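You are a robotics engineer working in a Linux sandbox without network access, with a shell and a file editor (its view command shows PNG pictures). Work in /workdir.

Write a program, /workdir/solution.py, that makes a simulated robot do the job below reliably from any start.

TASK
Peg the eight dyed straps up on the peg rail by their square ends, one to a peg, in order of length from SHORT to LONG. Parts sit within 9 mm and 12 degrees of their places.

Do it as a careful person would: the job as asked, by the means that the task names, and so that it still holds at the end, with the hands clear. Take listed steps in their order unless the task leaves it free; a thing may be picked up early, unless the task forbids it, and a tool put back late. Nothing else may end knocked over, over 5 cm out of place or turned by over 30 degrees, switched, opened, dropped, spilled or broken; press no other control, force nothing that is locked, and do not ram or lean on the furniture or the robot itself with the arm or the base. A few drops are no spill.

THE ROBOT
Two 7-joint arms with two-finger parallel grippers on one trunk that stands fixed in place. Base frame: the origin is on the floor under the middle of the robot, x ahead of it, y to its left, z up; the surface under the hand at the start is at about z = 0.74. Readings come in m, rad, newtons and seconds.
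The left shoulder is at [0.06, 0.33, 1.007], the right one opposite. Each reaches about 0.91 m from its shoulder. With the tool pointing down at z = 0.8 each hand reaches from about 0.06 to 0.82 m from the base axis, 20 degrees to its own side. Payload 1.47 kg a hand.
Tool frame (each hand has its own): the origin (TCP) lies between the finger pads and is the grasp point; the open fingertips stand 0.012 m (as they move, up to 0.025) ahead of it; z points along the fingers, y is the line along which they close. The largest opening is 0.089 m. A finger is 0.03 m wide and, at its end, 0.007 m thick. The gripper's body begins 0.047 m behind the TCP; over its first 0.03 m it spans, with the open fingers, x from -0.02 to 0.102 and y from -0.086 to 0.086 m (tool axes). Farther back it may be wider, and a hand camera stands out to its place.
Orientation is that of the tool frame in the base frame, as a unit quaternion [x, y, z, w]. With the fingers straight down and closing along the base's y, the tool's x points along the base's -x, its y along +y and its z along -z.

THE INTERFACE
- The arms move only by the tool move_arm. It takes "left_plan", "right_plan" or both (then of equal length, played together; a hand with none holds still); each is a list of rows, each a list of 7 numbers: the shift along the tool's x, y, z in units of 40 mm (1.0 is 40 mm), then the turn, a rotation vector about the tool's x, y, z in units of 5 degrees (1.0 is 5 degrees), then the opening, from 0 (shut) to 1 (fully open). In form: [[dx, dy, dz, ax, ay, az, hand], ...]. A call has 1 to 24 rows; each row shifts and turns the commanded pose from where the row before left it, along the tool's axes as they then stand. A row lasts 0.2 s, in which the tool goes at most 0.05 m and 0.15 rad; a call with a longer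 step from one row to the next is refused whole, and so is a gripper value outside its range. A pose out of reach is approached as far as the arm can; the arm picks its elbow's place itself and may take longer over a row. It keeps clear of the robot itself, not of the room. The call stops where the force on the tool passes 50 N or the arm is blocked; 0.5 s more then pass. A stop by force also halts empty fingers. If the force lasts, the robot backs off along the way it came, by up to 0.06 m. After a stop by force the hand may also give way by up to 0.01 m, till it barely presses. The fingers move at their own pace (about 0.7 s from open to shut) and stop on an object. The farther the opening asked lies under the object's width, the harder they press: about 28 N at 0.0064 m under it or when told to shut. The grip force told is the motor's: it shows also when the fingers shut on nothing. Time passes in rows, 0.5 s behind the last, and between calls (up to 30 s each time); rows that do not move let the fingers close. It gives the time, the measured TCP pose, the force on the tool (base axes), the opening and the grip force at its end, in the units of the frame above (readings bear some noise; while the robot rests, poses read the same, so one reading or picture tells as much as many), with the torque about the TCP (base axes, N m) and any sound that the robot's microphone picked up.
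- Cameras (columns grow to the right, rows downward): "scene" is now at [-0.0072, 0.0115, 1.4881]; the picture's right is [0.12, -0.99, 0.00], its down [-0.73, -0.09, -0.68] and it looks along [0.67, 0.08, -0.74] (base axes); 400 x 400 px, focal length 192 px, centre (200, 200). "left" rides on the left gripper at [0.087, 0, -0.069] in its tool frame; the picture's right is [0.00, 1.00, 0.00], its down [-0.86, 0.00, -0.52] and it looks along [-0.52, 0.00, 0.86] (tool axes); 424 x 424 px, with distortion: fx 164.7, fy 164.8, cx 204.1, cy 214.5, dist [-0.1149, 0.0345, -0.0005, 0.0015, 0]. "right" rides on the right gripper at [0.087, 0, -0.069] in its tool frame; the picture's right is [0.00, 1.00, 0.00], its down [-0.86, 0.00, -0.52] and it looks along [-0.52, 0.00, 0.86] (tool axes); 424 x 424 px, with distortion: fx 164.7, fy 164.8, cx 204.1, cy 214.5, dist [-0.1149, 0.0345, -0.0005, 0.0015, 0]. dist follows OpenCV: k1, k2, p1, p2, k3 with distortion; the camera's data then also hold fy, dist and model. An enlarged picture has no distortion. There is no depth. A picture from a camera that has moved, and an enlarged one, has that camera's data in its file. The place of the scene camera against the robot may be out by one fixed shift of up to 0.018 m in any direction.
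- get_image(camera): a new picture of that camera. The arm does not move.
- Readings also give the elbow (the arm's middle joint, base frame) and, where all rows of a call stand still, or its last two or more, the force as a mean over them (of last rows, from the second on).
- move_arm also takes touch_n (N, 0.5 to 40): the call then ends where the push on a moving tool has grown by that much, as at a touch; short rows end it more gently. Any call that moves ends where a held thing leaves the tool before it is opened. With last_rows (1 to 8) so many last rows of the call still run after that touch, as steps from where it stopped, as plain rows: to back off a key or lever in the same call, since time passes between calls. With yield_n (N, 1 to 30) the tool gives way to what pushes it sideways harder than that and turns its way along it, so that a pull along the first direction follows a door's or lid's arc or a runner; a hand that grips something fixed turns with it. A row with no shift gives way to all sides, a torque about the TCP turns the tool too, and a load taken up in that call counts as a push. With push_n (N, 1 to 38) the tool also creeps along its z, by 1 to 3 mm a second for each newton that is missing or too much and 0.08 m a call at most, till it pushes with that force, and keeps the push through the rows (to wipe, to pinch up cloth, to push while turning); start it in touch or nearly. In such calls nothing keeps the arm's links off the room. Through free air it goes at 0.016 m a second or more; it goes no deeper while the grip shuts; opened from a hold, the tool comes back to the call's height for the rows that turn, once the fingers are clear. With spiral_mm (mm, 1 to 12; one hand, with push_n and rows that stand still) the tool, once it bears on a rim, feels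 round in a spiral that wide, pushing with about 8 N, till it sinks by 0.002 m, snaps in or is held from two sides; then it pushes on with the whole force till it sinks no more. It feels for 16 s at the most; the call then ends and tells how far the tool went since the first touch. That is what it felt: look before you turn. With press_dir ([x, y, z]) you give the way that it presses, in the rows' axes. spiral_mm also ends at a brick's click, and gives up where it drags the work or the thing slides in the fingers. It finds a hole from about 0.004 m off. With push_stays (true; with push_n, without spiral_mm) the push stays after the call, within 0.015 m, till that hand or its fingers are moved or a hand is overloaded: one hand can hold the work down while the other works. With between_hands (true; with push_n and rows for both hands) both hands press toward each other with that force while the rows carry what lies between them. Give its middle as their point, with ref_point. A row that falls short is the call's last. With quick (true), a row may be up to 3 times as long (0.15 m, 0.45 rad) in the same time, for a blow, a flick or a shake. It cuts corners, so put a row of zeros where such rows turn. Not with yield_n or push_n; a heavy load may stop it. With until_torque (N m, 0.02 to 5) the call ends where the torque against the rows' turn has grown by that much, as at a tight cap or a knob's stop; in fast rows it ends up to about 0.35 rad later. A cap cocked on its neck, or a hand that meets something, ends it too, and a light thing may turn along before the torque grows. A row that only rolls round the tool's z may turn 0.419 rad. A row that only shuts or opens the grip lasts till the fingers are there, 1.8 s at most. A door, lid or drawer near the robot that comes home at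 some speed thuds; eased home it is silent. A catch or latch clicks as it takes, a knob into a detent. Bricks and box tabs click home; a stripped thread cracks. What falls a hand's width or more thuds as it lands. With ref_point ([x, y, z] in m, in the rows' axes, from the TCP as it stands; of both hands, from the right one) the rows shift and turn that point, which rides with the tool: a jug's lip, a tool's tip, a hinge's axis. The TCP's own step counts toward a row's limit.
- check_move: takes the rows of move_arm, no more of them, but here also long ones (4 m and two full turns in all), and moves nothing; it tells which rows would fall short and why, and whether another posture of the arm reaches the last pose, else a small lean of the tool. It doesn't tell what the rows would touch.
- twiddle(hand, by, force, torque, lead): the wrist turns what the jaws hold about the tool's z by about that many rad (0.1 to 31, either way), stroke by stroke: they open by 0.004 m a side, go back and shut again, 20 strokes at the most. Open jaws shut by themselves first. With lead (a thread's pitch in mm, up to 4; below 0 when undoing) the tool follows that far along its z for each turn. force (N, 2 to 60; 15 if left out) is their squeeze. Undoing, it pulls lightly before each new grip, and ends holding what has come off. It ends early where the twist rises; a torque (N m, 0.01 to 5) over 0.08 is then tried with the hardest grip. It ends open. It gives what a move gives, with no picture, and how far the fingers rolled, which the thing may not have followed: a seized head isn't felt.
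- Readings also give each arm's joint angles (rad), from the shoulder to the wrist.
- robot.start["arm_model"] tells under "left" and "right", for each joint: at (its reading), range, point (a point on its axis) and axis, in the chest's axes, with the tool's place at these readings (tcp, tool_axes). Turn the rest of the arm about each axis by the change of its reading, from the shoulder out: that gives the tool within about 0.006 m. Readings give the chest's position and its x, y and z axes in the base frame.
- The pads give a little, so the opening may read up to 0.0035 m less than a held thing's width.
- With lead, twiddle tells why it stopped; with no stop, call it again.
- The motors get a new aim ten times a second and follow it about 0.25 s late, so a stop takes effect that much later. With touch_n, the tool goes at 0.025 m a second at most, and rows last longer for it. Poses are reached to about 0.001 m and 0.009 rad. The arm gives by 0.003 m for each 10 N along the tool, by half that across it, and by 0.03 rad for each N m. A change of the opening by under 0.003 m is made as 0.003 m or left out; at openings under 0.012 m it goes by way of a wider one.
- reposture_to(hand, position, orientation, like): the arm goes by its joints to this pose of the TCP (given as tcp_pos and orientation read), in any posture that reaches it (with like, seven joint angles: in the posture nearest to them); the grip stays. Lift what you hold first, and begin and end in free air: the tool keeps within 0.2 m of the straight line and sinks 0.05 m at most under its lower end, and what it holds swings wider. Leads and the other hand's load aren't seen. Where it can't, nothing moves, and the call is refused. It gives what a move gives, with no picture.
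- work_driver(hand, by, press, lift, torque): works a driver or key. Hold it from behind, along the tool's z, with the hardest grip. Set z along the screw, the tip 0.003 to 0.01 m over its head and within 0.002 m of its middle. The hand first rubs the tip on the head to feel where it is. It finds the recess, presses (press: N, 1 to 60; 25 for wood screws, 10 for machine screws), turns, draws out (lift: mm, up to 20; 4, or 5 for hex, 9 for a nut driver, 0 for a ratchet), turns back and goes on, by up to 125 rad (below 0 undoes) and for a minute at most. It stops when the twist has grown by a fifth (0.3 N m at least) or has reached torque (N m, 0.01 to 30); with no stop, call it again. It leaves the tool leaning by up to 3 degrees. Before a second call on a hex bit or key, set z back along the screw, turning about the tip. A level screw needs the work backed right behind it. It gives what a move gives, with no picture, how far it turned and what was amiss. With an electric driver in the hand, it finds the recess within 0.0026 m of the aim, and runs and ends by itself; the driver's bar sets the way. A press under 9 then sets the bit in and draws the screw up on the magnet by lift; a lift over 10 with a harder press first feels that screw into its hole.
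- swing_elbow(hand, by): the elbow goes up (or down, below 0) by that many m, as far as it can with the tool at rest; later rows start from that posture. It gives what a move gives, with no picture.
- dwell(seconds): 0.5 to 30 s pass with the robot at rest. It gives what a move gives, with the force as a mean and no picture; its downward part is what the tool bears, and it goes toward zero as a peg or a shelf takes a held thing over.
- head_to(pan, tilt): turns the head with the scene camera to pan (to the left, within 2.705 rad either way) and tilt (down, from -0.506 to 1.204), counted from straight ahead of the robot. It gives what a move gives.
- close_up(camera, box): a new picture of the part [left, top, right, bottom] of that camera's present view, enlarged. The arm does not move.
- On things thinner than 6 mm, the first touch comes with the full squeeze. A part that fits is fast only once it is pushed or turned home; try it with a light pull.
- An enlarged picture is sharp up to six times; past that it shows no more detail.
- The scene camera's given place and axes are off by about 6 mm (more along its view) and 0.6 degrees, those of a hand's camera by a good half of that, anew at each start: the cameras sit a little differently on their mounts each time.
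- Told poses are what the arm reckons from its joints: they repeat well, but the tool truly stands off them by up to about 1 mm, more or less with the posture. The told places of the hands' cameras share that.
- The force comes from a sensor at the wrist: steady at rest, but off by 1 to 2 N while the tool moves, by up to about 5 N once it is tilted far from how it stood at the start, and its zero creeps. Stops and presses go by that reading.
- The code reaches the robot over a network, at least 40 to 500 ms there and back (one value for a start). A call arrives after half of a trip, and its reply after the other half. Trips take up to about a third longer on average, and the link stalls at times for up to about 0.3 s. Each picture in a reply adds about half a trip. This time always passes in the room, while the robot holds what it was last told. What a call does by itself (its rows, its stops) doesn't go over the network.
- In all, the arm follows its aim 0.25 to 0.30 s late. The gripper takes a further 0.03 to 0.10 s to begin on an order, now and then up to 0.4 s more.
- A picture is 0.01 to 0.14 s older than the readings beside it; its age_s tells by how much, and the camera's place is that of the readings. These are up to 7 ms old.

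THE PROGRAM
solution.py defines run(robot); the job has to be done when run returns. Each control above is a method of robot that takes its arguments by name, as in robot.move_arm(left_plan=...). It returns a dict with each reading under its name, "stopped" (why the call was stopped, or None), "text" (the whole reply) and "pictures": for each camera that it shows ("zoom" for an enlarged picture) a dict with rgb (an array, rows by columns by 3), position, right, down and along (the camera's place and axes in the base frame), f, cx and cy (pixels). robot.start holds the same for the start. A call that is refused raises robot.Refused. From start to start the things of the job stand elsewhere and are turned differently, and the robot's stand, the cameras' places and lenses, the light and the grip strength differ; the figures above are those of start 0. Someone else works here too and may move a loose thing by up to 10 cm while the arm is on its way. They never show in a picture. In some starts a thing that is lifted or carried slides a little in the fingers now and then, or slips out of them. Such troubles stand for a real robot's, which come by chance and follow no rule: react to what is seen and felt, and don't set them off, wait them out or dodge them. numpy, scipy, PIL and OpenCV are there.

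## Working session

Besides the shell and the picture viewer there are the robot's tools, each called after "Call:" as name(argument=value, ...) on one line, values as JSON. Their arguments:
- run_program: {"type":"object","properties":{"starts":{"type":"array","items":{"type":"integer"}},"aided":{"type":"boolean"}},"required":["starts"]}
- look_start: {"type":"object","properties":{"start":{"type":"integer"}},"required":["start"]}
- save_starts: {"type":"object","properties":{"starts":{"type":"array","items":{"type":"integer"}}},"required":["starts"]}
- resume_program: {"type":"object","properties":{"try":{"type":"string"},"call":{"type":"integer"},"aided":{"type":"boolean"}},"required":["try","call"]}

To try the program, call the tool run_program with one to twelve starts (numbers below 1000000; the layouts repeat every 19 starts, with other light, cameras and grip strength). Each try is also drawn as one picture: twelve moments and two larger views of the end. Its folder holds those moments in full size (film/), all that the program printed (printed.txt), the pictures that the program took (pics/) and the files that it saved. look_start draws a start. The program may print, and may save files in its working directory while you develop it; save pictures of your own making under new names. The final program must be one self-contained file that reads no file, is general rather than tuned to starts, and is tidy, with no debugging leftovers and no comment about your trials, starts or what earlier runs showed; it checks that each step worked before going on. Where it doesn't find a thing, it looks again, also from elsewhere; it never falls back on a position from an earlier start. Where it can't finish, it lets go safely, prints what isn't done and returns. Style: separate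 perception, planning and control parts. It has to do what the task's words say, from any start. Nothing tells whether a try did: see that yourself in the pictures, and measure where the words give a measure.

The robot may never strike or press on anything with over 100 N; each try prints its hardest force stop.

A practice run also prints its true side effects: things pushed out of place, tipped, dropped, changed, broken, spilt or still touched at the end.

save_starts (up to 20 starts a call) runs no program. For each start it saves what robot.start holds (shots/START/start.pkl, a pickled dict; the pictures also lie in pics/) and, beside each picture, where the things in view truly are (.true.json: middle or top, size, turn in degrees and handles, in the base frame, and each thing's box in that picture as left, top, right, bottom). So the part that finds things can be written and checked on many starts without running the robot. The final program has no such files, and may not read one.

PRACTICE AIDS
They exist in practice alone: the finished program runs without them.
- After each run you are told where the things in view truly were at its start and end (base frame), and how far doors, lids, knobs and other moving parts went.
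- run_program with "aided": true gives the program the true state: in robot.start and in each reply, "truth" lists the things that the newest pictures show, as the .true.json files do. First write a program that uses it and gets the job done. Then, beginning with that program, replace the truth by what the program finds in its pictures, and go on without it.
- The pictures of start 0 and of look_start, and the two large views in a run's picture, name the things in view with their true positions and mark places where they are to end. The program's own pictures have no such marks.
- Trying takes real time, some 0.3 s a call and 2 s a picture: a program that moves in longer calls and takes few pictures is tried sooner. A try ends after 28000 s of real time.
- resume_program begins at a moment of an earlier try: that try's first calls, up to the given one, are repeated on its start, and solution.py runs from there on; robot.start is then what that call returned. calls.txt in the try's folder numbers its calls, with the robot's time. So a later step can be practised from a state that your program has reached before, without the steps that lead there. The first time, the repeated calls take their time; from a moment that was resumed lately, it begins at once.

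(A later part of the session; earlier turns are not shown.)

Call:
run_program(starts=[20,22,25,28,29,33,35,36,37,38,40,43], aided=true)

```text
start 20: the program ran to its end; ended at 523 s after 342 calls; force stops 0; side effects: pr strap8 is still touched; picture: runs/020_start20/film.png
truly, at the start (base frame, m): black dyed short strap middle [0.53, -0.182, 0.759], turned -79.0 degrees; brown dyed short strap middle [0.491, 0.023, 0.759], turned -79.0 degrees; black dyed short strap middle [0.55, -0.284, 0.759], turned -79.0 degrees; beige dyed short strap middle [0.511, -0.08, 0.759], turned -79.0 degrees; brown dyed short strap middle [0.481, 0.074, 0.759], turned -79.0 degrees; black dyed short strap middle [0.54, -0.233, 0.759], turned -79.0 degrees; red dyed short strap middle [0.501, -0.029, 0.759], turned -79.0 degrees; black dyed short strap middle [0.52, -0.131, 0.759], turned -79.0 degrees; first rail peg jaw middle [0.675, 0.11, 1.022], turned to -0.0 degrees (shut 0.0, open 27.0); second rail peg jaw middle [0.675, 0.05, 1.022], turned to -0.0 degrees (shut 0.0, open 27.0); third rail peg jaw middle [0.675, -0.01, 1.022], turned to -0.0 degrees (shut 0.0, open 27.0); fourth rail peg jaw middle [0.675, -0.07, 1.022], turned to -0.0 degrees (shut 0.0, open 27.0); sixth rail peg jaw middle [0.675, -0.19, 1.022], turned to -0.0 degrees (shut 0.0, open 27.0); seventh rail peg jaw middle [0.675, -0.25, 1.022], turned to -0.0 degrees (shut 0.0, open 27.0); fifth rail peg jaw middle [0.675, -0.13, 1.022], turned to -0.0 degrees (shut 0.0, open 27.0); eighth rail peg jaw middle [0.675, -0.31, 1.022], turned to -0.0 degrees (shut 0.0, open 27.0)
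truly, at the end (base frame, m): black dyed short strap middle [0.679, 0.109, 0.955], turned -90.0 degrees; brown dyed short strap middle [0.679, 0.049, 0.948], turned -90.0 degrees; black dyed short strap middle [0.679, -0.01, 0.942], turned -90.0 degrees; beige dyed short strap middle [0.679, -0.07, 0.933], turned -90.0 degrees; brown dyed short strap middle [0.679, -0.131, 0.926], turned -90.0 degrees; black dyed short strap middle [0.679, -0.189, 0.918], turned -90.0 degrees; red dyed short strap middle [0.679, -0.25, 0.912], turned -90.0 degrees; black dyed short strap middle [0.562, -0.293, 0.94], turned -114.0 degrees; eighth rail peg jaw middle [0.675, -0.31, 1.022], turned to -0.0 degrees (shut 0.0, open 27.0); seventh rail peg jaw middle [0.675, -0.25, 1.022], turned to 4.8 degrees (shut 0.0, open 27.0); sixth rail peg jaw middle [0.675, -0.19, 1.022], turned to 5.0 degrees (shut 0.0, open 27.0); fifth rail peg jaw middle [0.675, -0.13, 1.022], turned to 5.1 degrees (shut 0.0, open 27.0); fourth rail peg jaw middle [0.675, -0.07, 1.022], turned to 5.0 degrees (shut 0.0, open 27.0); strap rest middle [0.516, -0.105, 0.749], turned -79.0 degrees; third rail peg jaw middle [0.675, -0.01, 1.022], turned to 5.0 degrees (shut 0.0, open 27.0); second rail peg jaw middle [0.675, 0.05, 1.022], turned to 5.3 degrees (shut 0.0, open 27.0)
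truly, parts that move: first rail peg jaw turns from 0 (shut) to 27 (open) degrees: -0 at the start, -0 to 18.7 on the way, 4.9 at the end; second rail peg jaw turns from 0 (shut) to 27 (open) degrees: -0 at the start, -0 to 20.7 on the way, 5.3 at the end; third rail peg jaw turns from 0 (shut) to 27 (open) degrees: -0 at the start, -0 to 19.7 on the way, 5 at the end; fourth rail peg jaw turns from 0 (shut) to 27 (open) degrees: -0 at the start, -0 to 18.3 on the way, 5 at the end; sixth rail peg jaw turns from 0 (shut) to 27 (open) degrees: -0 at the start, -0 to 20.2 on the way, 5 at the end; seventh rail peg jaw turns from 0 (shut) to 27 (open) degrees: -0 at the start, -0 to 18.8 on the way, 4.8 at the end; fifth rail peg jaw turns from 0 (shut) to 27 (open) degrees: -0 at the start, -0 to 19.3 on the way, 5.1 at the end; eighth rail peg jaw turns from 0 (shut) to 27 (open) degrees: -0 at the start, -0 to -0 on the way, -0 at the end
reposture_to was refused: it found no way there; nothing moved

start 22: the program ran to its end; ended at 447 s after 370 calls; force stops 0; side effects: none; picture: runs/020_start22/film.png
truly, at the start (base frame, m): black dyed short strap middle [0.629, -0.064, 0.759], turned -88.0 degrees; brown dyed short strap middle [0.621, 0.144, 0.759], turned -88.0 degrees; black dyed short strap middle [0.634, -0.168, 0.759], turned -88.0 degrees; beige dyed short strap middle [0.625, 0.04, 0.759], turned -88.0 degrees; brown dyed short strap middle [0.619, 0.196, 0.759], turned -88.0 degrees; black dyed short strap middle [0.631, -0.116, 0.759], turned -88.0 degrees; red dyed short strap middle [0.623, 0.092, 0.759], turned -88.0 degrees; black dyed short strap middle [0.627, -0.012, 0.759], turned -88.0 degrees; seventh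 rail peg jaw middle [0.675, -0.15, 1.022], turned to -0.0 degrees (shut 0.0, open 27.0); sixth rail peg jaw middle [0.675, -0.09, 1.022], turned to -0.0 degrees (shut 0.0, open 27.0); eighth rail peg jaw middle [0.675, -0.21, 1.022], turned to -0.0 degrees (shut 0.0, open 27.0); fifth rail peg jaw middle [0.675, -0.03, 1.022], turned to -0.0 degrees (shut 0.0, open 27.0); first rail peg jaw middle [0.675, 0.21, 1.022], turned to -0.0 degrees (shut 0.0, open 27.0); second rail peg jaw middle [0.675, 0.15, 1.022], turned to -0.0 degrees (shut 0.0, open 27.0); third rail peg jaw middle [0.675, 0.09, 1.022], turned to -0.0 degrees (shut 0.0, open 27.0); fourth rail peg jaw middle [0.675, 0.03, 1.022], turned to -0.0 degrees (shut 0.0, open 27.0)
truly, at the end (base frame, m): black dyed short strap middle [0.679, 0.21, 0.957], turned -90.0 degrees; brown dyed short strap middle [0.679, 0.151, 0.949], turned -90.0 degrees; black dyed short strap middle [0.679, 0.09, 0.942], turned -90.0 degrees; beige dyed short strap middle [0.679, 0.03, 0.935], turned -90.0 degrees; brown dyed short strap middle [0.679, -0.03, 0.927], turned -90.0 degrees; black dyed short strap middle [0.679, -0.09, 0.918], turned -90.0 degrees; red dyed short strap middle [0.679, -0.151, 0.911], turned -90.0 degrees; black dyed short strap middle [0.679, -0.212, 0.904], turned -90.0 degrees; first rail peg jaw middle [0.675, 0.21, 1.022], turned to 5.0 degrees (shut 0.0, open 27.0); eighth rail peg jaw middle [0.674, -0.21, 1.022], turned to 5.4 degrees (shut 0.0, open 27.0); second rail peg jaw middle [0.675, 0.15, 1.022], turned to 4.8 degrees (shut 0.0, open 27.0); seventh rail peg jaw middle [0.675, -0.15, 1.022], turned to 5.4 degrees (shut 0.0, open 27.0); third rail peg jaw middle [0.675, 0.09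, 1.022], turned to 4.9 degrees (shut 0.0, open 27.0); sixth rail peg jaw middle [0.675, -0.09, 1.022], turned to 4.9 degrees (shut 0.0, open 27.0)
truly, parts that move: seventh rail peg jaw turns from 0 (shut) to 27 (open) degrees: -0 at the start, -0 to 21.5 on the way, 5.4 at the end; sixth rail peg jaw turns from 0 (shut) to 27 (open) degrees: -0 at the start, -0 to 19.1 on the way, 4.9 at the end; eighth rail peg jaw turns from 0 (shut) to 27 (open) degrees: -0 at the start, -0 to 21.4 on the way, 5.4 at the end; fifth rail peg jaw turns from 0 (shut) to 27 (open) degrees: -0 at the start, -0 to 16.2 on the way, 4.8 at the end; first rail peg jaw turns from 0 (shut) to 27 (open) degrees: -0 at the start, -0 to 19.8 on the way, 5 at the end; second rail peg jaw turns from 0 (shut) to 27 (open) degrees: -0 at the start, -0 to 18.5 on the way, 4.8 at the end; third rail peg jaw turns from 0 (shut) to 27 (open) degrees: -0 at the start, -0 to 17.9 on the way, 4.9 at the end; fourth rail peg jaw turns from 0 (shut) to 27 (open) degrees: -0 at the start, -0 to 16.7 on the way, 4.7 at the end

start 25: the program ran to its end; ended at 527 s after 381 calls; force stops 0; side effects: none; picture: runs/020_start25/film.png
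truly, at the start (base frame, m): black dyed short strap middle [0.431, -0.03, 0.759], turned -101.0 degrees; brown dyed short strap middle [0.471, 0.174, 0.759], turned -101.0 degrees; black dyed short strap middle [0.41, -0.132, 0.759], turned -101.0 degrees; beige dyed short strap middle [0.451, 0.072, 0.759], turned -101.0 degrees; brown dyed short strap middle [0.481, 0.225, 0.759], turned -101.0 degrees; black dyed short strap middle [0.42, -0.081, 0.759], turned -101.0 degrees; red dyed short strap middle [0.461, 0.123, 0.759], turned -101.0 degrees; black dyed short strap middle [0.441, 0.021, 0.759], turned -101.0 degrees; seventh rail peg jaw middle [0.625, -0.1, 1.022], turned to -0.0 degrees (shut 0.0, open 27.0); eighth rail peg jaw middle [0.625, -0.16, 1.022], turned to -0.0 degrees (shut 0.0, open 27.0); sixth rail peg jaw middle [0.625, -0.04, 1.022], turned to -0.0 degrees (shut 0.0, open 27.0); fifth rail peg jaw middle [0.625, 0.02, 1.022], turned to -0.0 degrees (shut 0.0, open 27.0); fourth rail peg jaw middle [0.625, 0.08, 1.022], turned to -0.0 degrees (shut 0.0, open 27.0); second rail peg jaw middle [0.625, 0.2, 1.022], turned to -0.0 degrees (shut 0.0, open 27.0); third rail peg jaw middle [0.625, 0.14, 1.022], turned to -0.0 degrees (shut 0.0, open 27.0); first rail peg jaw middle [0.625, 0.26, 1.022], turned to -0.0 degrees (shut 0.0, open 27.0)
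truly, at the end (base frame, m): black dyed short strap middle [0.629, 0.26, 0.956], turned -90.0 degrees; brown dyed short strap middle [0.629, 0.2, 0.949], turned -90.0 degrees; black dyed short strap middle [0.629, 0.14, 0.942], turned -90.0 degrees; beige dyed short strap middle [0.629, 0.08, 0.934], turned -90.0 degrees; brown dyed short strap middle [0.629, 0.02, 0.927], turned -90.0 degrees; black dyed short strap middle [0.629, -0.038, 0.92], turned -90.0 degrees; red dyed short strap middle [0.629, -0.099, 0.91], turned -90.0 degrees; black dyed short strap middle [0.629, -0.16, 0.903], turned -90.0 degrees; first rail peg jaw middle [0.625, 0.26, 1.022], turned to 5.4 degrees (shut 0.0, open 27.0); second rail peg jaw middle [0.625, 0.2, 1.022], turned to 5.3 degrees (shut 0.0, open 27.0); eighth rail peg jaw middle [0.625, -0.16, 1.022], turned to 5.0 degrees (shut 0.0, open 27.0); third rail peg jaw middle [0.625, 0.14, 1.022], turned to 5.1 degrees (shut 0.0, open 27.0); seventh rail peg jaw middle [0.625, -0.1, 1.022], turned to 4.9 degrees (shut 0.0, open 27.0); fourth rail peg jaw middle [0.625, 0.08, 1.022], turned to 4.7 degrees (shut 0.0, open 27.0); sixth rail peg jaw middle [0.625, -0.04, 1.022], turned to 4.8 degrees (shut 0.0, open 27.0); fifth rail peg jaw middle [0.625, 0.02, 1.022], turned to 4.8 degrees (shut 0.0, open 27.0)
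truly, parts that move: seventh rail peg jaw turns from 0 (shut) to 27 (open) degrees: -0 at the start, -0 to 18.2 on the way, 4.9 at the end; eighth rail peg jaw turns from 0 (shut) to 27 (open) degrees: -0 at the start, -0 to 18.6 on the way, 5 at the end; sixth rail peg jaw turns from 0 (shut) to 27 (open) degrees: -0 at the start, -0 to 16.7 on the way, 4.8 at the end; fifth rail peg jaw turns from 0 (shut) to 27 (open) degrees: -0 at the start, -0 to 16.7 on the way, 4.8 at the end; fourth rail peg jaw turns from 0 (shut) to 27 (open) degrees: -0 at the start, -0 to 17.1 on the way, 4.7 at the end; second rail peg jaw turns from 0 (shut) to 27 (open) degrees: -0 at the start, -0 to 21.2 on the way, 5.3 at the end; third rail peg jaw turns from 0 (shut) to 27 (open) degrees: -0 at the start, -0 to 20 on the way, 5.1 at the end; first rail peg jaw turns from 0 (shut) to 27 (open) degrees: -0 at the start, -0 to 21.7 on the way, 5.4 at the end

start 28: the program ran to its end; ended at 502 s after 372 calls; force stops 0; side effects: none; picture: runs/020_start28/film.png
truly, at the start (base frame, m): black dyed short strap middle [0.523, -0.028, 0.759], turned -86.0 degrees; brown dyed short strap middle [0.506, 0.179, 0.759], turned -86.0 degrees; black dyed short strap middle [0.531, -0.132, 0.759], turned -86.0 degrees; beige dyed short strap middle [0.514, 0.075, 0.759], turned -86.0 degrees; brown dyed short strap middle [0.502, 0.231, 0.759], turned -86.0 degrees; black dyed short strap middle [0.527, -0.08, 0.759], turned -86.0 degrees; red dyed short strap middle [0.51, 0.127, 0.759], turned -86.0 degrees; black dyed short strap middle [0.519, 0.023, 0.759], turned -86.0 degrees; seventh rail peg jaw middle [0.675, -0.1, 1.022], turned to -0.0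 degrees (shut 0.0, open 27.0); eighth rail peg jaw middle [0.675, -0.16, 1.022], turned to -0.0 degrees (shut 0.0, open 27.0); sixth rail peg jaw middle [0.675, -0.04, 1.022], turned to -0.0 degrees (shut 0.0, open 27.0); second rail peg jaw middle [0.675, 0.2, 1.022], turned to -0.0 degrees (shut 0.0, open 27.0); third rail peg jaw middle [0.675, 0.14, 1.022], turned to -0.0 degrees (shut 0.0, open 27.0); first rail peg jaw middle [0.675, 0.26, 1.022], turned to -0.0 degrees (shut 0.0, open 27.0); fifth rail peg jaw middle [0.675, 0.02, 1.022], turned to -0.0 degrees (shut 0.0, open 27.0); fourth rail peg jaw middle [0.675, 0.08, 1.022], turned to -0.0 degrees (shut 0.0, open 27.0)
truly, at the end (base frame, m): black dyed short strap middle [0.679, 0.26, 0.956], turned -90.0 degrees; brown dyed short strap middle [0.679, 0.199, 0.949], turned -90.0 degrees; black dyed short strap middle [0.679, 0.14, 0.941], turned -90.0 degrees; beige dyed short strap middle [0.679, 0.08, 0.935], turned -90.0 degrees; brown dyed short strap middle [0.679, 0.02, 0.927], turned -90.0 degrees; black dyed short strap middle [0.679, -0.038, 0.917], turned -90.0 degrees; red dyed short strap middle [0.679, -0.098, 0.91], turned -90.0 degrees; black dyed short strap middle [0.679, -0.159, 0.901], turned -90.0 degrees; first rail peg jaw middle [0.675, 0.26, 1.022], turned to 4.7 degrees (shut 0.0, open 27.0); second rail peg jaw middle [0.675, 0.2, 1.022], turned to 4.9 degrees (shut 0.0, open 27.0); eighth rail peg jaw middle [0.675, -0.16, 1.022], turned to 4.8 degrees (shut 0.0, open 27.0); third rail peg jaw middle [0.675, 0.14, 1.022], turned to 5.1 degrees (shut 0.0, open 27.0); seventh rail peg jaw middle [0.675, -0.1, 1.022], turned to 4.8 degrees (shut 0.0, open 27.0); fourth rail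 peg jaw middle [0.675, 0.08, 1.022], turned to 5.2 degrees (shut 0.0, open 27.0)
truly, parts that move: seventh rail peg jaw turns from 0 (shut) to 27 (open) degrees: -0 at the start, -0 to 16.5 on the way, 4.8 at the end; eighth rail peg jaw turns from 0 (shut) to 27 (open) degrees: -0 at the start, -0 to 17.8 on the way, 4.8 at the end; sixth rail peg jaw turns from 0 (shut) to 27 (open) degrees: -0 at the start, -0 to 16.6 on the way, 4.7 at the end; second rail peg jaw turns from 0 (shut) to 27 (open) degrees: -0 at the start, -0 to 18.9 on the way, 4.9 at the end; third rail peg jaw turns from 0 (shut) to 27 (open) degrees: -0 at the start, -0 to 19.7 on the way, 5.1 at the end; first rail peg jaw turns from 0 (shut) to 27 (open) degrees: -0 at the start, -0 to 18.2 on the way, 4.7 at the end; fifth rail peg jaw turns from 0 (shut) to 27 (open) degrees: -0 at the start, -0 to 18.4 on the way, 4.9 at the end; fourth rail peg jaw turns from 0 (shut) to 27 (open) degrees: -0 at the start, -0 to 19.7 on the way, 5.2 at the end

start 29: the program ran to its end; ended at 505 s after 324 calls; force stops 0; side effects: none; picture: runs/020_start29/film.png
truly, at the start (base frame, m): black dyed short strap middle [0.462, -0.016, 0.759], turned -98.0 degrees; brown dyed short strap middle [0.493, 0.19, 0.759], turned -98.0 degrees; black dyed short strap middle [0.447, -0.119, 0.759], turned -98.0 degrees; beige dyed short strap middle [0.477, 0.087, 0.759], turned -98.0 degrees; brown dyed short strap middle [0.5, 0.241, 0.759], turned -98.0 degrees; black dyed short strap middle [0.455, -0.067, 0.759], turned -98.0 degrees; red dyed short strap middle [0.485, 0.139, 0.759], turned -98.0 degrees; black dyed short strap middle [0.47, 0.036, 0.759], turned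 -98.0 degrees; seventh rail peg jaw middle [0.575, -0.1, 1.022], turned to -0.0 degrees (shut 0.0, open 27.0); sixth rail peg jaw middle [0.575, -0.04, 1.022], turned to -0.0 degrees (shut 0.0, open 27.0); eighth rail peg jaw middle [0.575, -0.16, 1.022], turned to -0.0 degrees (shut 0.0, open 27.0); second rail peg jaw middle [0.575, 0.2, 1.022], turned to -0.0 degrees (shut 0.0, open 27.0); third rail peg jaw middle [0.575, 0.14, 1.022], turned to -0.0 degrees (shut 0.0, open 27.0); fifth rail peg jaw middle [0.575, 0.02, 1.022], turned to -0.0 degrees (shut 0.0, open 27.0); first rail peg jaw middle [0.575, 0.26, 1.022], turned to -0.0 degrees (shut 0.0, open 27.0); fourth rail peg jaw middle [0.575, 0.08, 1.022], turned to -0.0 degrees (shut 0.0, open 27.0)
truly, at the end (base frame, m): black dyed short strap middle [0.579, 0.259, 0.957], turned -90.0 degrees; brown dyed short strap middle [0.579, 0.2, 0.948], turned -90.0 degrees; black dyed short strap middle [0.579, 0.14, 0.941], turned -90.0 degrees; beige dyed short strap middle [0.579, 0.08, 0.933], turned -90.0 degrees; brown dyed short strap middle [0.579, 0.021, 0.927], turned -90.0 degrees; black dyed short strap middle [0.579, -0.04, 0.917], turned -90.0 degrees; red dyed short strap middle [0.579, -0.1, 0.912], turned -90.0 degrees; black dyed short strap middle [0.47, 0.036, 0.759], turned -98.0 degrees; sixth rail peg jaw middle [0.575, -0.04, 1.022], turned to 5.3 degrees (shut 0.0, open 27.0); seventh rail peg jaw middle [0.575, -0.1, 1.022], turned to 5.0 degrees (shut 0.0, open 27.0); fifth rail peg jaw middle [0.575, 0.02, 1.022], turned to 5.0 degrees (shut 0.0, open 27.0); eighth rail peg jaw middle [0.575, -0.16, 1.022], turned to -0.0 degrees (shut 0.0, open 27.0); fourth rail peg jaw middle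 [0.575, 0.08, 1.022], turned to 5.0 degrees (shut 0.0, open 27.0); third rail peg jaw middle [0.575, 0.14, 1.022], turned to 4.8 degrees (shut 0.0, open 27.0); second rail peg jaw middle [0.575, 0.2, 1.022], turned to 4.9 degrees (shut 0.0, open 27.0); strap rest middle [0.474, 0.061, 0.749], turned -98.0 degrees
truly, parts that move: seventh rail peg jaw turns from 0 (shut) to 27 (open) degrees: -0 at the start, -0 to 17.1 on the way, 5 at the end; sixth rail peg jaw turns from 0 (shut) to 27 (open) degrees: -0 at the start, -0 to 20.4 on the way, 5.3 at the end; eighth rail peg jaw turns from 0 (shut) to 27 (open) degrees: -0 at the start, -0 to -0 on the way, -0 at the end; second rail peg jaw turns from 0 (shut) to 27 (open) degrees: -0 at the start, -0 to 18.7 on the way, 4.9 at the end; third rail peg jaw turns from 0 (shut) to 27 (open) degrees: -0 at the start, -0 to 17.7 on the way, 4.8 at the end; fifth rail peg jaw turns from 0 (shut) to 27 (open) degrees: -0 at the start, -0 to 20.8 on the way, 5 at the end; first rail peg jaw turns from 0 (shut) to 27 (open) degrees: -0 at the start, -0 to 18.6 on the way, 4.8 at the end; fourth rail peg jaw turns from 0 (shut) to 27 (open) degrees: -0 at the start, -0 to 19.5 on the way, 5 at the end
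the left arm did not get where it was sent

start 33: the program crashed; ended at 11 s after 8 calls; force stops 0; side effects: none; picture: runs/020_start33/film.png
truly, at the start (base frame, m): black dyed short strap middle [0.609, -0.082, 0.759], turned -96.0 degrees; brown dyed short strap middle [0.631, 0.124, 0.759], turned -96.0 degrees; black dyed short strap middle [0.597, -0.186, 0.759], turned -96.0 degrees; beige dyed short strap middle [0.62, 0.021, 0.759], turned -96.0 degrees; brown dyed short strap middle [0.637, 0.176, 0.759], turned -96.0 degrees; black dyed short strap middle [0.603, -0.134, 0.759], turned -96.0 degrees; red dyed short strap middle [0.626, 0.073, 0.759], turned -96.0 degrees; black dyed short strap middle [0.614, -0.031, 0.759], turned -96.0 degrees
truly, at the end (base frame, m): black dyed short strap middle [0.609, -0.082, 0.759], turned -96.0 degrees; brown dyed short strap middle [0.631, 0.124, 0.759], turned -96.0 degrees; black dyed short strap middle [0.597, -0.186, 0.759], turned -96.0 degrees; beige dyed short strap middle [0.62, 0.021, 0.759], turned -96.0 degrees; brown dyed short strap middle [0.637, 0.176, 0.759], turned -96.0 degrees; black dyed short strap middle [0.603, -0.134, 0.759], turned -96.0 degrees; red dyed short strap middle [0.626, 0.073, 0.759], turned -96.0 degrees; black dyed short strap middle [0.614, -0.031, 0.759], turned -96.0 degrees
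Traceback (most recent call last):
  File "solution.py", line 647, in run
    t=[t for t in T+robot.start['truth'] if 'pivot' in t][0]; k='first second third fourth fifth sixth seventh eighth'.split().index(t['name'].split()[0])
      ~~~~~~~~~~~~~~~~~~~~~~~~~~~~~~~~~~~~~~~~~~~~~~~~~~~^^^
IndexError: list index out of range

start 35: the program ran to its end; ended at 462 s after 375 calls; force stops 0; side effects: none; picture: runs/020_start35/film.png
truly, at the start (base frame, m): black dyed short strap middle [0.482, -0.072, 0.759], turned -89.0 degrees; brown dyed short strap middle [0.478, 0.136, 0.759], turned -89.0 degrees; black dyed short strap middle [0.484, -0.176, 0.759], turned -89.0 degrees; beige dyed short strap middle [0.48, 0.032, 0.759], turned -89.0 degrees; brown dyed short strap middle [0.477, 0.188, 0.759], turned -89.0 degrees; black dyed short strap middle [0.483, -0.124, 0.759], turned -89.0 degrees; red dyed short strap middle [0.479, 0.084, 0.759], turned -89.0 degrees; black dyed short strap middle [0.481, -0.02, 0.759], turned -89.0 degrees; seventh rail peg jaw middle [0.625, -0.15, 1.022], turned to -0.0 degrees (shut 0.0, open 27.0); sixth rail peg jaw middle [0.625, -0.09, 1.022], turned to -0.0 degrees (shut 0.0, open 27.0); eighth rail peg jaw middle [0.625, -0.21, 1.022], turned to -0.0 degrees (shut 0.0, open 27.0); fifth rail peg jaw middle [0.625, -0.03, 1.022], turned to -0.0 degrees (shut 0.0, open 27.0); second rail peg jaw middle [0.625, 0.15, 1.022], turned to -0.0 degrees (shut 0.0, open 27.0); first rail peg jaw middle [0.625, 0.21, 1.022], turned to -0.0 degrees (shut 0.0, open 27.0); fourth rail peg jaw middle [0.625, 0.03, 1.022], turned to -0.0 degrees (shut 0.0, open 27.0); third rail peg jaw middle [0.625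, 0.09, 1.022], turned to -0.0 degrees (shut 0.0, open 27.0)
truly, at the end (base frame, m): black dyed short strap middle [0.629, 0.209, 0.955], turned -90.0 degrees; brown dyed short strap middle [0.629, 0.149, 0.948], turned -90.0 degrees; black dyed short strap middle [0.629, 0.089, 0.94], turned -90.0 degrees; beige dyed short strap middle [0.629, 0.029, 0.933], turned -90.0 degrees; brown dyed short strap middle [0.629, -0.032, 0.926], turned -90.0 degrees; black dyed short strap middle [0.629, -0.09, 0.918], turned -90.0 degrees; red dyed short strap middle [0.629, -0.15, 0.911], turned -90.0 degrees; black dyed short strap middle [0.629, -0.211, 0.903], turned -90.0 degrees; first rail peg jaw middle [0.625, 0.21, 1.022], turned to 5.4 degrees (shut 0.0, open 27.0); eighth rail peg jaw middle [0.625, -0.21, 1.022], turned to 4.9 degrees (shut 0.0, open 27.0); second rail peg jaw middle [0.625, 0.15, 1.022], turned to 5.0 degrees (shut 0.0, open 27.0); seventh rail peg jaw middle [0.625, -0.15, 1.022], turned to 4.9 degrees (shut 0.0, open 27.0); third rail peg jaw middle [0.625, 0.09, 1.022], turned to 4.7 degrees (shut 0.0, open 27.0); sixth rail peg jaw middle [0.625, -0.09, 1.022], turned to 4.9 degrees (shut 0.0, open 27.0); fourth rail peg jaw middle [0.625, 0.03, 1.022], turned to 4.9 degrees (shut 0.0, open 27.0); fifth rail peg jaw middle [0.625, -0.03, 1.022], turned to 4.8 degrees (shut 0.0, open 27.0)
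truly, parts that move: seventh rail peg jaw turns from 0 (shut) to 27 (open) degrees: -0 at the start, -0 to 18.6 on the way, 4.9 at the end; sixth rail peg jaw turns from 0 (shut) to 27 (open) degrees: -0 at the start, -0 to 18.7 on the way, 4.9 at the end; eighth rail peg jaw turns from 0 (shut) to 27 (open) degrees: -0 at the start, -0 to 19.4 on the way, 4.9 at the end; fifth rail peg jaw turns from 0 (shut) to 27 (open) degrees: -0 at the start, -0 to 16.5 on the way, 4.8 at the end; second rail peg jaw turns from 0 (shut) to 27 (open) degrees: -0 at the start, -0 to 18.8 on the way, 5 at the end; first rail peg jaw turns from 0 (shut) to 27 (open) degrees: -0 at the start, -0 to 22.4 on the way, 5.4 at the end; fourth rail peg jaw turns from 0 (shut) to 27 (open) degrees: -0 at the start, -0 to 16.9 on the way, 4.9 at the end; third rail peg jaw turns from 0 (shut) to 27 (open) degrees: -0 at the start, -0 to 17.3 on the way, 4.7 at the end

start 36: the program ran to its end; ended at 537 s after 372 calls; force stops 0; side effects: none; picture: runs/020_start36/film.png
truly, at the start (base frame, m): black dyed short strap middle [0.597, -0.08, 0.759], turned -74.0 degrees; brown dyed short strap middle [0.54, 0.12, 0.759], turned -74.0 degrees; black dyed short strap middle [0.626, -0.18, 0.759], turned -74.0 degrees; beige dyed short strap middle [0.568, 0.02, 0.759], turned -74.0 degrees; brown dyed short strap middle [0.526, 0.17, 0.759], turned -74.0 degrees; black dyed short strap middle [0.611, -0.13, 0.759], turned -74.0 degrees; red dyed short strap middle [0.554, 0.07, 0.759], turned -74.0 degrees; black dyed short strap middle [0.583, -0.03, 0.759], turned -74.0 degrees; third rail peg jaw middle [0.675, 0.09, 1.022], turned to -0.0 degrees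 (shut 0.0, open 27.0); second rail peg jaw middle [0.675, 0.15, 1.022], turned to -0.0 degrees (shut 0.0, open 27.0); fourth rail peg jaw middle [0.675, 0.03, 1.022], turned to -0.0 degrees (shut 0.0, open 27.0); first rail peg jaw middle [0.675, 0.21, 1.022], turned to -0.0 degrees (shut 0.0, open 27.0); fifth rail peg jaw middle [0.675, -0.03, 1.022], turned to -0.0 degrees (shut 0.0, open 27.0); seventh rail peg jaw middle [0.675, -0.15, 1.022], turned to -0.0 degrees (shut 0.0, open 27.0); sixth rail peg jaw middle [0.675, -0.09, 1.022], turned to -0.0 degrees (shut 0.0, open 27.0); eighth rail peg jaw middle [0.675, -0.21, 1.022], turned to -0.0 degrees (shut 0.0, open 27.0)
truly, at the end (base frame, m): black dyed short strap middle [0.679, 0.21, 0.955], turned -90.0 degrees; brown dyed short strap middle [0.679, 0.15, 0.949], turned -90.0 degrees; black dyed short strap middle [0.679, 0.091, 0.939], turned -90.0 degrees; beige dyed short strap middle [0.679, 0.03, 0.933], turned -90.0 degrees; brown dyed short strap middle [0.679, -0.03, 0.925], turned -90.0 degrees; black dyed short strap middle [0.679, -0.09, 0.918], turned -90.0 degrees; red dyed short strap middle [0.679, -0.149, 0.911], turned -90.0 degrees; black dyed short strap middle [0.679, -0.209, 0.903], turned -90.0 degrees; eighth rail peg jaw middle [0.674, -0.21, 1.023], turned to 6.5 degrees (shut 0.0, open 27.0); first rail peg jaw middle [0.675, 0.21, 1.022], turned to 5.0 degrees (shut 0.0, open 27.0); seventh rail peg jaw middle [0.675, -0.15, 1.022], turned to 5.0 degrees (shut 0.0, open 27.0); second rail peg jaw middle [0.675, 0.15, 1.022], turned to 5.3 degrees (shut 0.0, open 27.0); sixth rail peg jaw middle [0.675, -0.09, 1.022], turned to 5.3 degrees (shut 0.0, open 27.0); third rail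 peg jaw middle [0.675, 0.09, 1.022], turned to 5.4 degrees (shut 0.0, open 27.0)
truly, parts that move: third rail peg jaw turns from 0 (shut) to 27 (open) degrees: -0 at the start, -0 to 21.5 on the way, 5.4 at the end; second rail peg jaw turns from 0 (shut) to 27 (open) degrees: -0 at the start, -0 to 20.7 on the way, 5.3 at the end; fourth rail peg jaw turns from 0 (shut) to 27 (open) degrees: -0 at the start, -0 to 17.2 on the way, 4.8 at the end; first rail peg jaw turns from 0 (shut) to 27 (open) degrees: -0 at the start, -0 to 19.8 on the way, 5 at the end; fifth rail peg jaw turns from 0 (shut) to 27 (open) degrees: -0 at the start, -0 to 15.5 on the way, 4.8 at the end; seventh rail peg jaw turns from 0 (shut) to 27 (open) degrees: -0 at the start, -0 to 19 on the way, 5 at the end; sixth rail peg jaw turns from 0 (shut) to 27 (open) degrees: -0 at the start, -0 to 21.2 on the way, 5.3 at the end; eighth rail peg jaw turns from 0 (shut) to 27 (open) degrees: -0 at the start, -0 to 21.3 on the way, 6.5 at the end

start 37: the program ran to its end; ended at 424 s after 301 calls; force stops 0; side effects: pr strap7 is still touched; picture: runs/020_start37/film.png
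truly, at the start (base frame, m): black dyed short strap middle [0.358, -0.125, 0.759], turned -95.0 degrees; brown dyed short strap middle [0.378, 0.083, 0.759], turned -95.0 degrees; black dyed short strap middle [0.348, -0.228, 0.759], turned -95.0 degrees; beige dyed short strap middle [0.368, -0.021, 0.759], turned -95.0 degrees; brown dyed short strap middle [0.382, 0.134, 0.759], turned -95.0 degrees; black dyed short strap middle [0.353, -0.176, 0.759], turned -95.0 degrees; red dyed short strap middle [0.373, 0.031, 0.759], turned -95.0 degrees; black dyed short strap middle [0.363, -0.073, 0.759], turned -95.0 degrees; sixth rail peg jaw middle [0.575, -0.14, 1.022], turned to -0.0 degrees (shut 0.0, open 27.0); seventh rail peg jaw middle [0.575, -0.2, 1.022], turned to -0.0 degrees (shut 0.0, open 27.0); fifth rail peg jaw middle [0.575, -0.08, 1.022], turned to -0.0 degrees (shut 0.0, open 27.0); eighth rail peg jaw middle [0.575, -0.26, 1.022], turned to -0.0 degrees (shut 0.0, open 27.0); second rail peg jaw middle [0.575, 0.1, 1.022], turned to -0.0 degrees (shut 0.0, open 27.0); third rail peg jaw middle [0.575, 0.04, 1.022], turned to -0.0 degrees (shut 0.0, open 27.0); first rail peg jaw middle [0.575, 0.16, 1.022], turned to -0.0 degrees (shut 0.0, open 27.0); fourth rail peg jaw middle [0.575, -0.02, 1.022], turned to -0.0 degrees (shut 0.0, open 27.0)
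truly, at the end (base frame, m): black dyed short strap middle [0.579, 0.159, 0.956], turned -90.0 degrees; brown dyed short strap middle [0.579, 0.1, 0.947], turned -90.0 degrees; black dyed short strap middle [0.579, 0.039, 0.939], turned -90.0 degrees; beige dyed short strap middle [0.579, -0.02, 0.934], turned -90.0 degrees; brown dyed short strap middle [0.579, -0.08, 0.926], turned -90.0 degrees; black dyed short strap middle [0.579, -0.14, 0.916], turned -90.0 degrees; red dyed short strap middle [0.444, -0.148, 0.857], turned -111.0 degrees; black dyed short strap middle [0.363, -0.073, 0.759], turned -95.0 degrees; strap rest middle [0.365, -0.047, 0.749], turned -95.0 degrees; sixth rail peg jaw middle [0.575, -0.14, 1.022], turned to 4.9 degrees (shut 0.0, open 27.0); seventh rail peg jaw middle [0.575, -0.2, 1.022], turned to -0.0 degrees (shut 0.0, open 27.0); fifth rail peg jaw middle [0.575, -0.08, 1.022], turned to 4.7 degrees (shut 0.0, open 27.0); eighth rail peg jaw middle [0.575, -0.26, 1.022], turned to -0.0 degrees (shut 0.0, open 27.0); fourth rail peg jaw middle [0.575, -0.02, 1.022], turned to 4.7 degrees (shut 0.0, open 27.0); third rail peg jaw middle [0.575, 0.04, 1.022], turned to 5.1 degrees (shut 0.0, open 27.0); second rail peg jaw middle [0.575, 0.1, 1.023], turned to 6.5 degrees (shut 0.0, open 27.0)
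truly, parts that move: sixth rail peg jaw turns from 0 (shut) to 27 (open) degrees: -0 at the start, -0 to 18.9 on the way, 4.9 at the end; seventh rail peg jaw turns from 0 (shut) to 27 (open) degrees: -0 at the start, -0 to -0 on the way, -0 at the end; fifth rail peg jaw turns from 0 (shut) to 27 (open) degrees: -0 at the start, -0 to 16.2 on the way, 4.7 at the end; eighth rail peg jaw turns from 0 (shut) to 27 (open) degrees: -0 at the start, -0 to -0 on the way, -0 at the end; second rail peg jaw turns from 0 (shut) to 27 (open) degrees: -0 at the start, -0 to 20.3 on the way, 6.5 at the end; third rail peg jaw turns from 0 (shut) to 27 (open) degrees: -0 at the start, -0 to 18.4 on the way, 5.1 at the end; first rail peg jaw turns from 0 (shut) to 27 (open) degrees: -0 at the start, -0 to 20.3 on the way, 5.1 at the end; fourth rail peg jaw turns from 0 (shut) to 27 (open) degrees: -0 at the start, -0 to 15.8 on the way, 4.7 at the end
reposture_to was refused: it found no way there; nothing moved

start 38: the program ran to its end; ended at 46 s after 40 calls; force stops 0; side effects: pr strap1 is still touched; picture: runs/020_start38/film.png
truly, at the start (base frame, m): black dyed short strap middle [0.577, -0.024, 0.759], turned -97.0 degrees; brown dyed short strap middle [0.604, 0.183, 0.759], turned -97.0 degrees; black dyed short strap middle [0.564, -0.127, 0.759], turned -97.0 degrees; beige dyed short strap middle [0.591, 0.079, 0.759], turned -97.0 degrees; brown dyed short strap middle [0.61, 0.234, 0.759], turned -97.0 degrees; black dyed short strap middle [0.571, -0.075, 0.759], turned -97.0 degrees; red dyed short strap middle [0.597, 0.131, 0.759], turned -97.0 degrees; black dyed short strap middle [0.584, 0.028, 0.759], turned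 -97.0 degrees; eighth rail peg jaw middle [0.725, -0.16, 1.022], turned to -0.0 degrees (shut 0.0, open 27.0); seventh rail peg jaw middle [0.725, -0.1, 1.022], turned to -0.0 degrees (shut 0.0, open 27.0); sixth rail peg jaw middle [0.725, -0.04, 1.022], turned to -0.0 degrees (shut 0.0, open 27.0); fifth rail peg jaw middle [0.725, 0.02, 1.022], turned to -0.0 degrees (shut 0.0, open 27.0); fourth rail peg jaw middle [0.725, 0.08, 1.022], turned to -0.0 degrees (shut 0.0, open 27.0); second rail peg jaw middle [0.725, 0.2, 1.022], turned to -0.0 degrees (shut 0.0, open 27.0); first rail peg jaw middle [0.725, 0.26, 1.022], turned to -0.0 degrees (shut 0.0, open 27.0); third rail peg jaw middle [0.725, 0.14, 1.022], turned to -0.0 degrees (shut 0.0, open 27.0)
truly, at the end (base frame, m): black dyed short strap middle [0.681, 0.26, 0.968], turned -90.0 degrees; brown dyed short strap middle [0.604, 0.183, 0.759], turned -97.0 degrees; black dyed short strap middle [0.564, -0.127, 0.759], turned -97.0 degrees; beige dyed short strap middle [0.591, 0.079, 0.759], turned -97.0 degrees; brown dyed short strap middle [0.61, 0.234, 0.759], turned -97.0 degrees; black dyed short strap middle [0.571, -0.075, 0.759], turned -97.0 degrees; red dyed short strap middle [0.597, 0.131, 0.759], turned -97.0 degrees; black dyed short strap middle [0.584, 0.028, 0.759], turned -97.0 degrees; first rail peg jaw middle [0.725, 0.26, 1.022], turned to -0.0 degrees (shut 0.0, open 27.0); second rail peg jaw middle [0.725, 0.2, 1.022], turned to -0.0 degrees (shut 0.0, open 27.0); third rail peg jaw middle [0.725, 0.14, 1.022], turned to -0.0 degrees (shut 0.0, open 27.0); fourth rail peg jaw middle [0.725, 0.08, 1.022], turned to -0.0 degrees (shut 0.0, open 27.0); fifth rail peg jaw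 middle [0.725, 0.02, 1.022], turned to -0.0 degrees (shut 0.0, open 27.0); sixth rail peg jaw middle [0.725, -0.04, 1.022], turned to -0.0 degrees (shut 0.0, open 27.0); strap rest middle [0.587, 0.054, 0.749], turned -97.0 degrees; seventh rail peg jaw middle [0.725, -0.1, 1.022], turned to -0.0 degrees (shut 0.0, open 27.0)
truly, parts that move: eighth rail peg jaw turns from 0 (shut) to 27 (open) degrees: -0 at the start, -0 to -0 on the way, -0 at the end; seventh rail peg jaw turns from 0 (shut) to 27 (open) degrees: -0 at the start, -0 to -0 on the way, -0 at the end; sixth rail peg jaw turns from 0 (shut) to 27 (open) degrees: -0 at the start, -0 to -0 on the way, -0 at the end; fifth rail peg jaw turns from 0 (shut) to 27 (open) degrees: -0 at the start, -0 to -0 on the way, -0 at the end; fourth rail peg jaw turns from 0 (shut) to 27 (open) degrees: -0 at the start, -0 to -0 on the way, -0 at the end; second rail peg jaw turns from 0 (shut) to 27 (open) degrees: -0 at the start, -0 to -0 on the way, -0 at the end; first rail peg jaw turns from 0 (shut) to 27 (open) degrees: -0 at the start, -0 to -0 on the way, -0 at the end; third rail peg jaw turns from 0 (shut) to 27 (open) degrees: -0 at the start, -0 to -0 on the way, -0 at the end
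the left arm did not get where it was sent

start 40: the program ran to its end; ended at 259 s after 199 calls; force stops 0; side effects: none; picture: runs/020_start40/film.png
truly, at the start (base frame, m): black dyed short strap middle [0.556, -0.02, 0.759], turned -103.0 degrees; brown dyed short strap middle [0.601, 0.183, 0.759], turned -103.0 degrees; black dyed short strap middle [0.533, -0.121, 0.759], turned -103.0 degrees; beige dyed short strap middle [0.579, 0.082, 0.759], turned -103.0 degrees; brown dyed short strap middle [0.613, 0.234, 0.759], turned -103.0 degrees; black dyed short strap middle [0.545, -0.07, 0.759], turned -103.0 degrees; red dyed short strap middle [0.59, 0.133, 0.759], turned -103.0 degrees; black dyed short strap middle [0.567, 0.031, 0.759], turned -103.0 degrees; seventh rail peg jaw middle [0.725, -0.1, 1.022], turned to -0.0 degrees (shut 0.0, open 27.0); sixth rail peg jaw middle [0.725, -0.04, 1.022], turned to -0.0 degrees (shut 0.0, open 27.0); eighth rail peg jaw middle [0.725, -0.16, 1.022], turned to -0.0 degrees (shut 0.0, open 27.0); fifth rail peg jaw middle [0.725, 0.02, 1.022], turned to -0.0 degrees (shut 0.0, open 27.0); third rail peg jaw middle [0.725, 0.14, 1.022], turned to -0.0 degrees (shut 0.0, open 27.0); second rail peg jaw middle [0.725, 0.2, 1.022], turned to -0.0 degrees (shut 0.0, open 27.0); fourth rail peg jaw middle [0.725, 0.08, 1.022], turned to -0.0 degrees (shut 0.0, open 27.0); first rail peg jaw middle [0.725, 0.26, 1.022], turned to -0.0 degrees (shut 0.0, open 27.0)
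truly, at the end (base frame, m): black dyed short strap middle [0.729, 0.26, 0.956], turned -90.0 degrees; brown dyed short strap middle [0.729, 0.2, 0.947], turned -90.0 degrees; black dyed short strap middle [0.729, 0.14, 0.94], turned -90.0 degrees; beige dyed short strap middle [0.729, 0.08, 0.932], turned -90.0 degrees; brown dyed short strap middle [0.613, 0.234, 0.759], turned -103.0 degrees; black dyed short strap middle [0.545, -0.07, 0.759], turned -103.0 degrees; red dyed short strap middle [0.59, 0.133, 0.759], turned -103.0 degrees; black dyed short strap middle [0.567, 0.031, 0.759], turned -103.0 degrees; third rail peg jaw middle [0.725, 0.14, 1.022], turned to 5.4 degrees (shut 0.0, open 27.0); second rail peg jaw middle [0.725, 0.2, 1.022], turned to 4.9 degrees (shut 0.0, open 27.0); fourth rail peg jaw middle [0.725, 0.08, 1.022], turned to 5.1 degrees (shut 0.0, open 27.0); first rail peg jaw middle [0.725, 0.26, 1.022], turned to 4.8 degrees (shut 0.0, open 27.0); fifth rail peg jaw middle [0.725, 0.02, 1.022], turned to -0.0 degrees (shut 0.0, open 27.0); sixth rail peg jaw middle [0.725, -0.04, 1.022], turned to -0.0 degrees (shut 0.0, open 27.0); seventh rail peg jaw middle [0.725, -0.1, 1.022], turned to -0.0 degrees (shut 0.0, open 27.0); eighth rail peg jaw middle [0.725, -0.16, 1.022], turned to -0.0 degrees (shut 0.0, open 27.0)
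truly, parts that move: seventh rail peg jaw turns from 0 (shut) to 27 (open) degrees: -0 at the start, -0 to -0 on the way, -0 at the end; sixth rail peg jaw turns from 0 (shut) to 27 (open) degrees: -0 at the start, -0 to -0 on the way, -0 at the end; eighth rail peg jaw turns from 0 (shut) to 27 (open) degrees: -0 at the start, -0 to -0 on the way, -0 at the end; fifth rail peg jaw turns from 0 (shut) to 27 (open) degrees: -0 at the start, -0 to -0 on the way, -0 at the end; third rail peg jaw turns from 0 (shut) to 27 (open) degrees: -0 at the start, -0 to 21.2 on the way, 5.4 at the end; second rail peg jaw turns from 0 (shut) to 27 (open) degrees: -0 at the start, -0 to 18.6 on the way, 4.9 at the end; fourth rail peg jaw turns from 0 (shut) to 27 (open) degrees: -0 at the start, -0 to 20 on the way, 5.1 at the end; first rail peg jaw turns from 0 (shut) to 27 (open) degrees: -0 at the start, -0 to 16.1 on the way, 4.8 at the end
the left arm did not get where it was sent

start 43: the program ran to its end; ended at 42 s after 39 calls; force stops 0; side effects: pr strap1 is still touched; picture: runs/020_start43/film.png
truly, at the start (base frame, m): black dyed short strap middle [0.606, -0.037, 0.759], turned -90.0 degrees; brown dyed short strap middle [0.607, 0.171, 0.759], turned -90.0 degrees; black dyed short strap middle [0.605, -0.141, 0.759], turned -90.0 degrees; beige dyed short strap middle [0.606, 0.067, 0.759], turned -90.0 degrees; brown dyed short strap middle [0.607, 0.223, 0.759], turned -90.0 degrees; black dyed short strap middle [0.605, -0.089, 0.759], turned -90.0 degrees; red dyed short strap middle [0.607, 0.119, 0.759], turned -90.0 degrees; black dyed short strap middle [0.606, 0.015, 0.759], turned -90.0 degrees; seventh rail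 peg jaw middle [0.725, -0.1, 1.022], turned to -0.0 degrees (shut 0.0, open 27.0); eighth rail peg jaw middle [0.725, -0.16, 1.022], turned to -0.0 degrees (shut 0.0, open 27.0); sixth rail peg jaw middle [0.725, -0.04, 1.022], turned to -0.0 degrees (shut 0.0, open 27.0); third rail peg jaw middle [0.725, 0.14, 1.022], turned to -0.0 degrees (shut 0.0, open 27.0); second rail peg jaw middle [0.725, 0.2, 1.022], turned to -0.0 degrees (shut 0.0, open 27.0); fourth rail peg jaw middle [0.725, 0.08, 1.022], turned to -0.0 degrees (shut 0.0, open 27.0); fifth rail peg jaw middle [0.725, 0.02, 1.022], turned to -0.0 degrees (shut 0.0, open 27.0); first rail peg jaw middle [0.725, 0.26, 1.022], turned to -0.0 degrees (shut 0.0, open 27.0)
truly, at the end (base frame, m): black dyed short strap middle [0.674, 0.227, 0.95], turned -86.0 degrees; brown dyed short strap middle [0.607, 0.171, 0.759], turned -90.0 degrees; black dyed short strap middle [0.605, -0.141, 0.759], turned -90.0 degrees; beige dyed short strap middle [0.606, 0.067, 0.759], turned -90.0 degrees; brown dyed short strap middle [0.607, 0.223, 0.759], turned -90.0 degrees; black dyed short strap middle [0.605, -0.089, 0.759], turned -90.0 degrees; red dyed short strap middle [0.607, 0.119, 0.759], turned -90.0 degrees; black dyed short strap middle [0.606, 0.015, 0.759], turned -90.0 degrees; second rail peg jaw middle [0.725, 0.2, 1.022], turned to -0.0 degrees (shut 0.0, open 27.0); first rail peg jaw middle [0.725, 0.26, 1.022], turned to -0.0 degrees (shut 0.0, open 27.0); third rail peg jaw middle [0.725, 0.14, 1.022], turned to -0.0 degrees (shut 0.0, open 27.0); fourth rail peg jaw middle [0.725, 0.08, 1.022], turned to -0.0 degrees (shut 0.0, open 27.0); fifth rail peg jaw middle [0.725, 0.02, 1.022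], turned to -0.0 degrees (shut 0.0, open 27.0); sixth rail peg jaw middle [0.725, -0.04, 1.022], turned to -0.0 degrees (shut 0.0, open 27.0); strap rest middle [0.606, 0.041, 0.749], turned -90.0 degrees; seventh rail peg jaw middle [0.725, -0.1, 1.022], turned to -0.0 degrees (shut 0.0, open 27.0)
truly, parts that move: seventh rail peg jaw turns from 0 (shut) to 27 (open) degrees: -0 at the start, -0 to -0 on the way, -0 at the end; eighth rail peg jaw turns from 0 (shut) to 27 (open) degrees: -0 at the start, -0 to -0 on the way, -0 at the end; sixth rail peg jaw turns from 0 (shut) to 27 (open) degrees: -0 at the start, -0 to -0 on the way, -0 at the end; third rail peg jaw turns from 0 (shut) to 27 (open) degrees: -0 at the start, -0 to -0 on the way, -0 at the end; second rail peg jaw turns from 0 (shut) to 27 (open) degrees: -0 at the start, -0 to -0 on the way, -0 at the end; fourth rail peg jaw turns from 0 (shut) to 27 (open) degrees: -0 at the start, -0 to -0 on the way, -0 at the end; fifth rail peg jaw turns from 0 (shut) to 27 (open) degrees: -0 at the start, -0 to -0 on the way, -0 at the end; first rail peg jaw turns from 0 (shut) to 27 (open) degrees: -0 at the start, -0 to -0 on the way, -0 at the end
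reposture_to was refused: it found no way there; nothing moved
```

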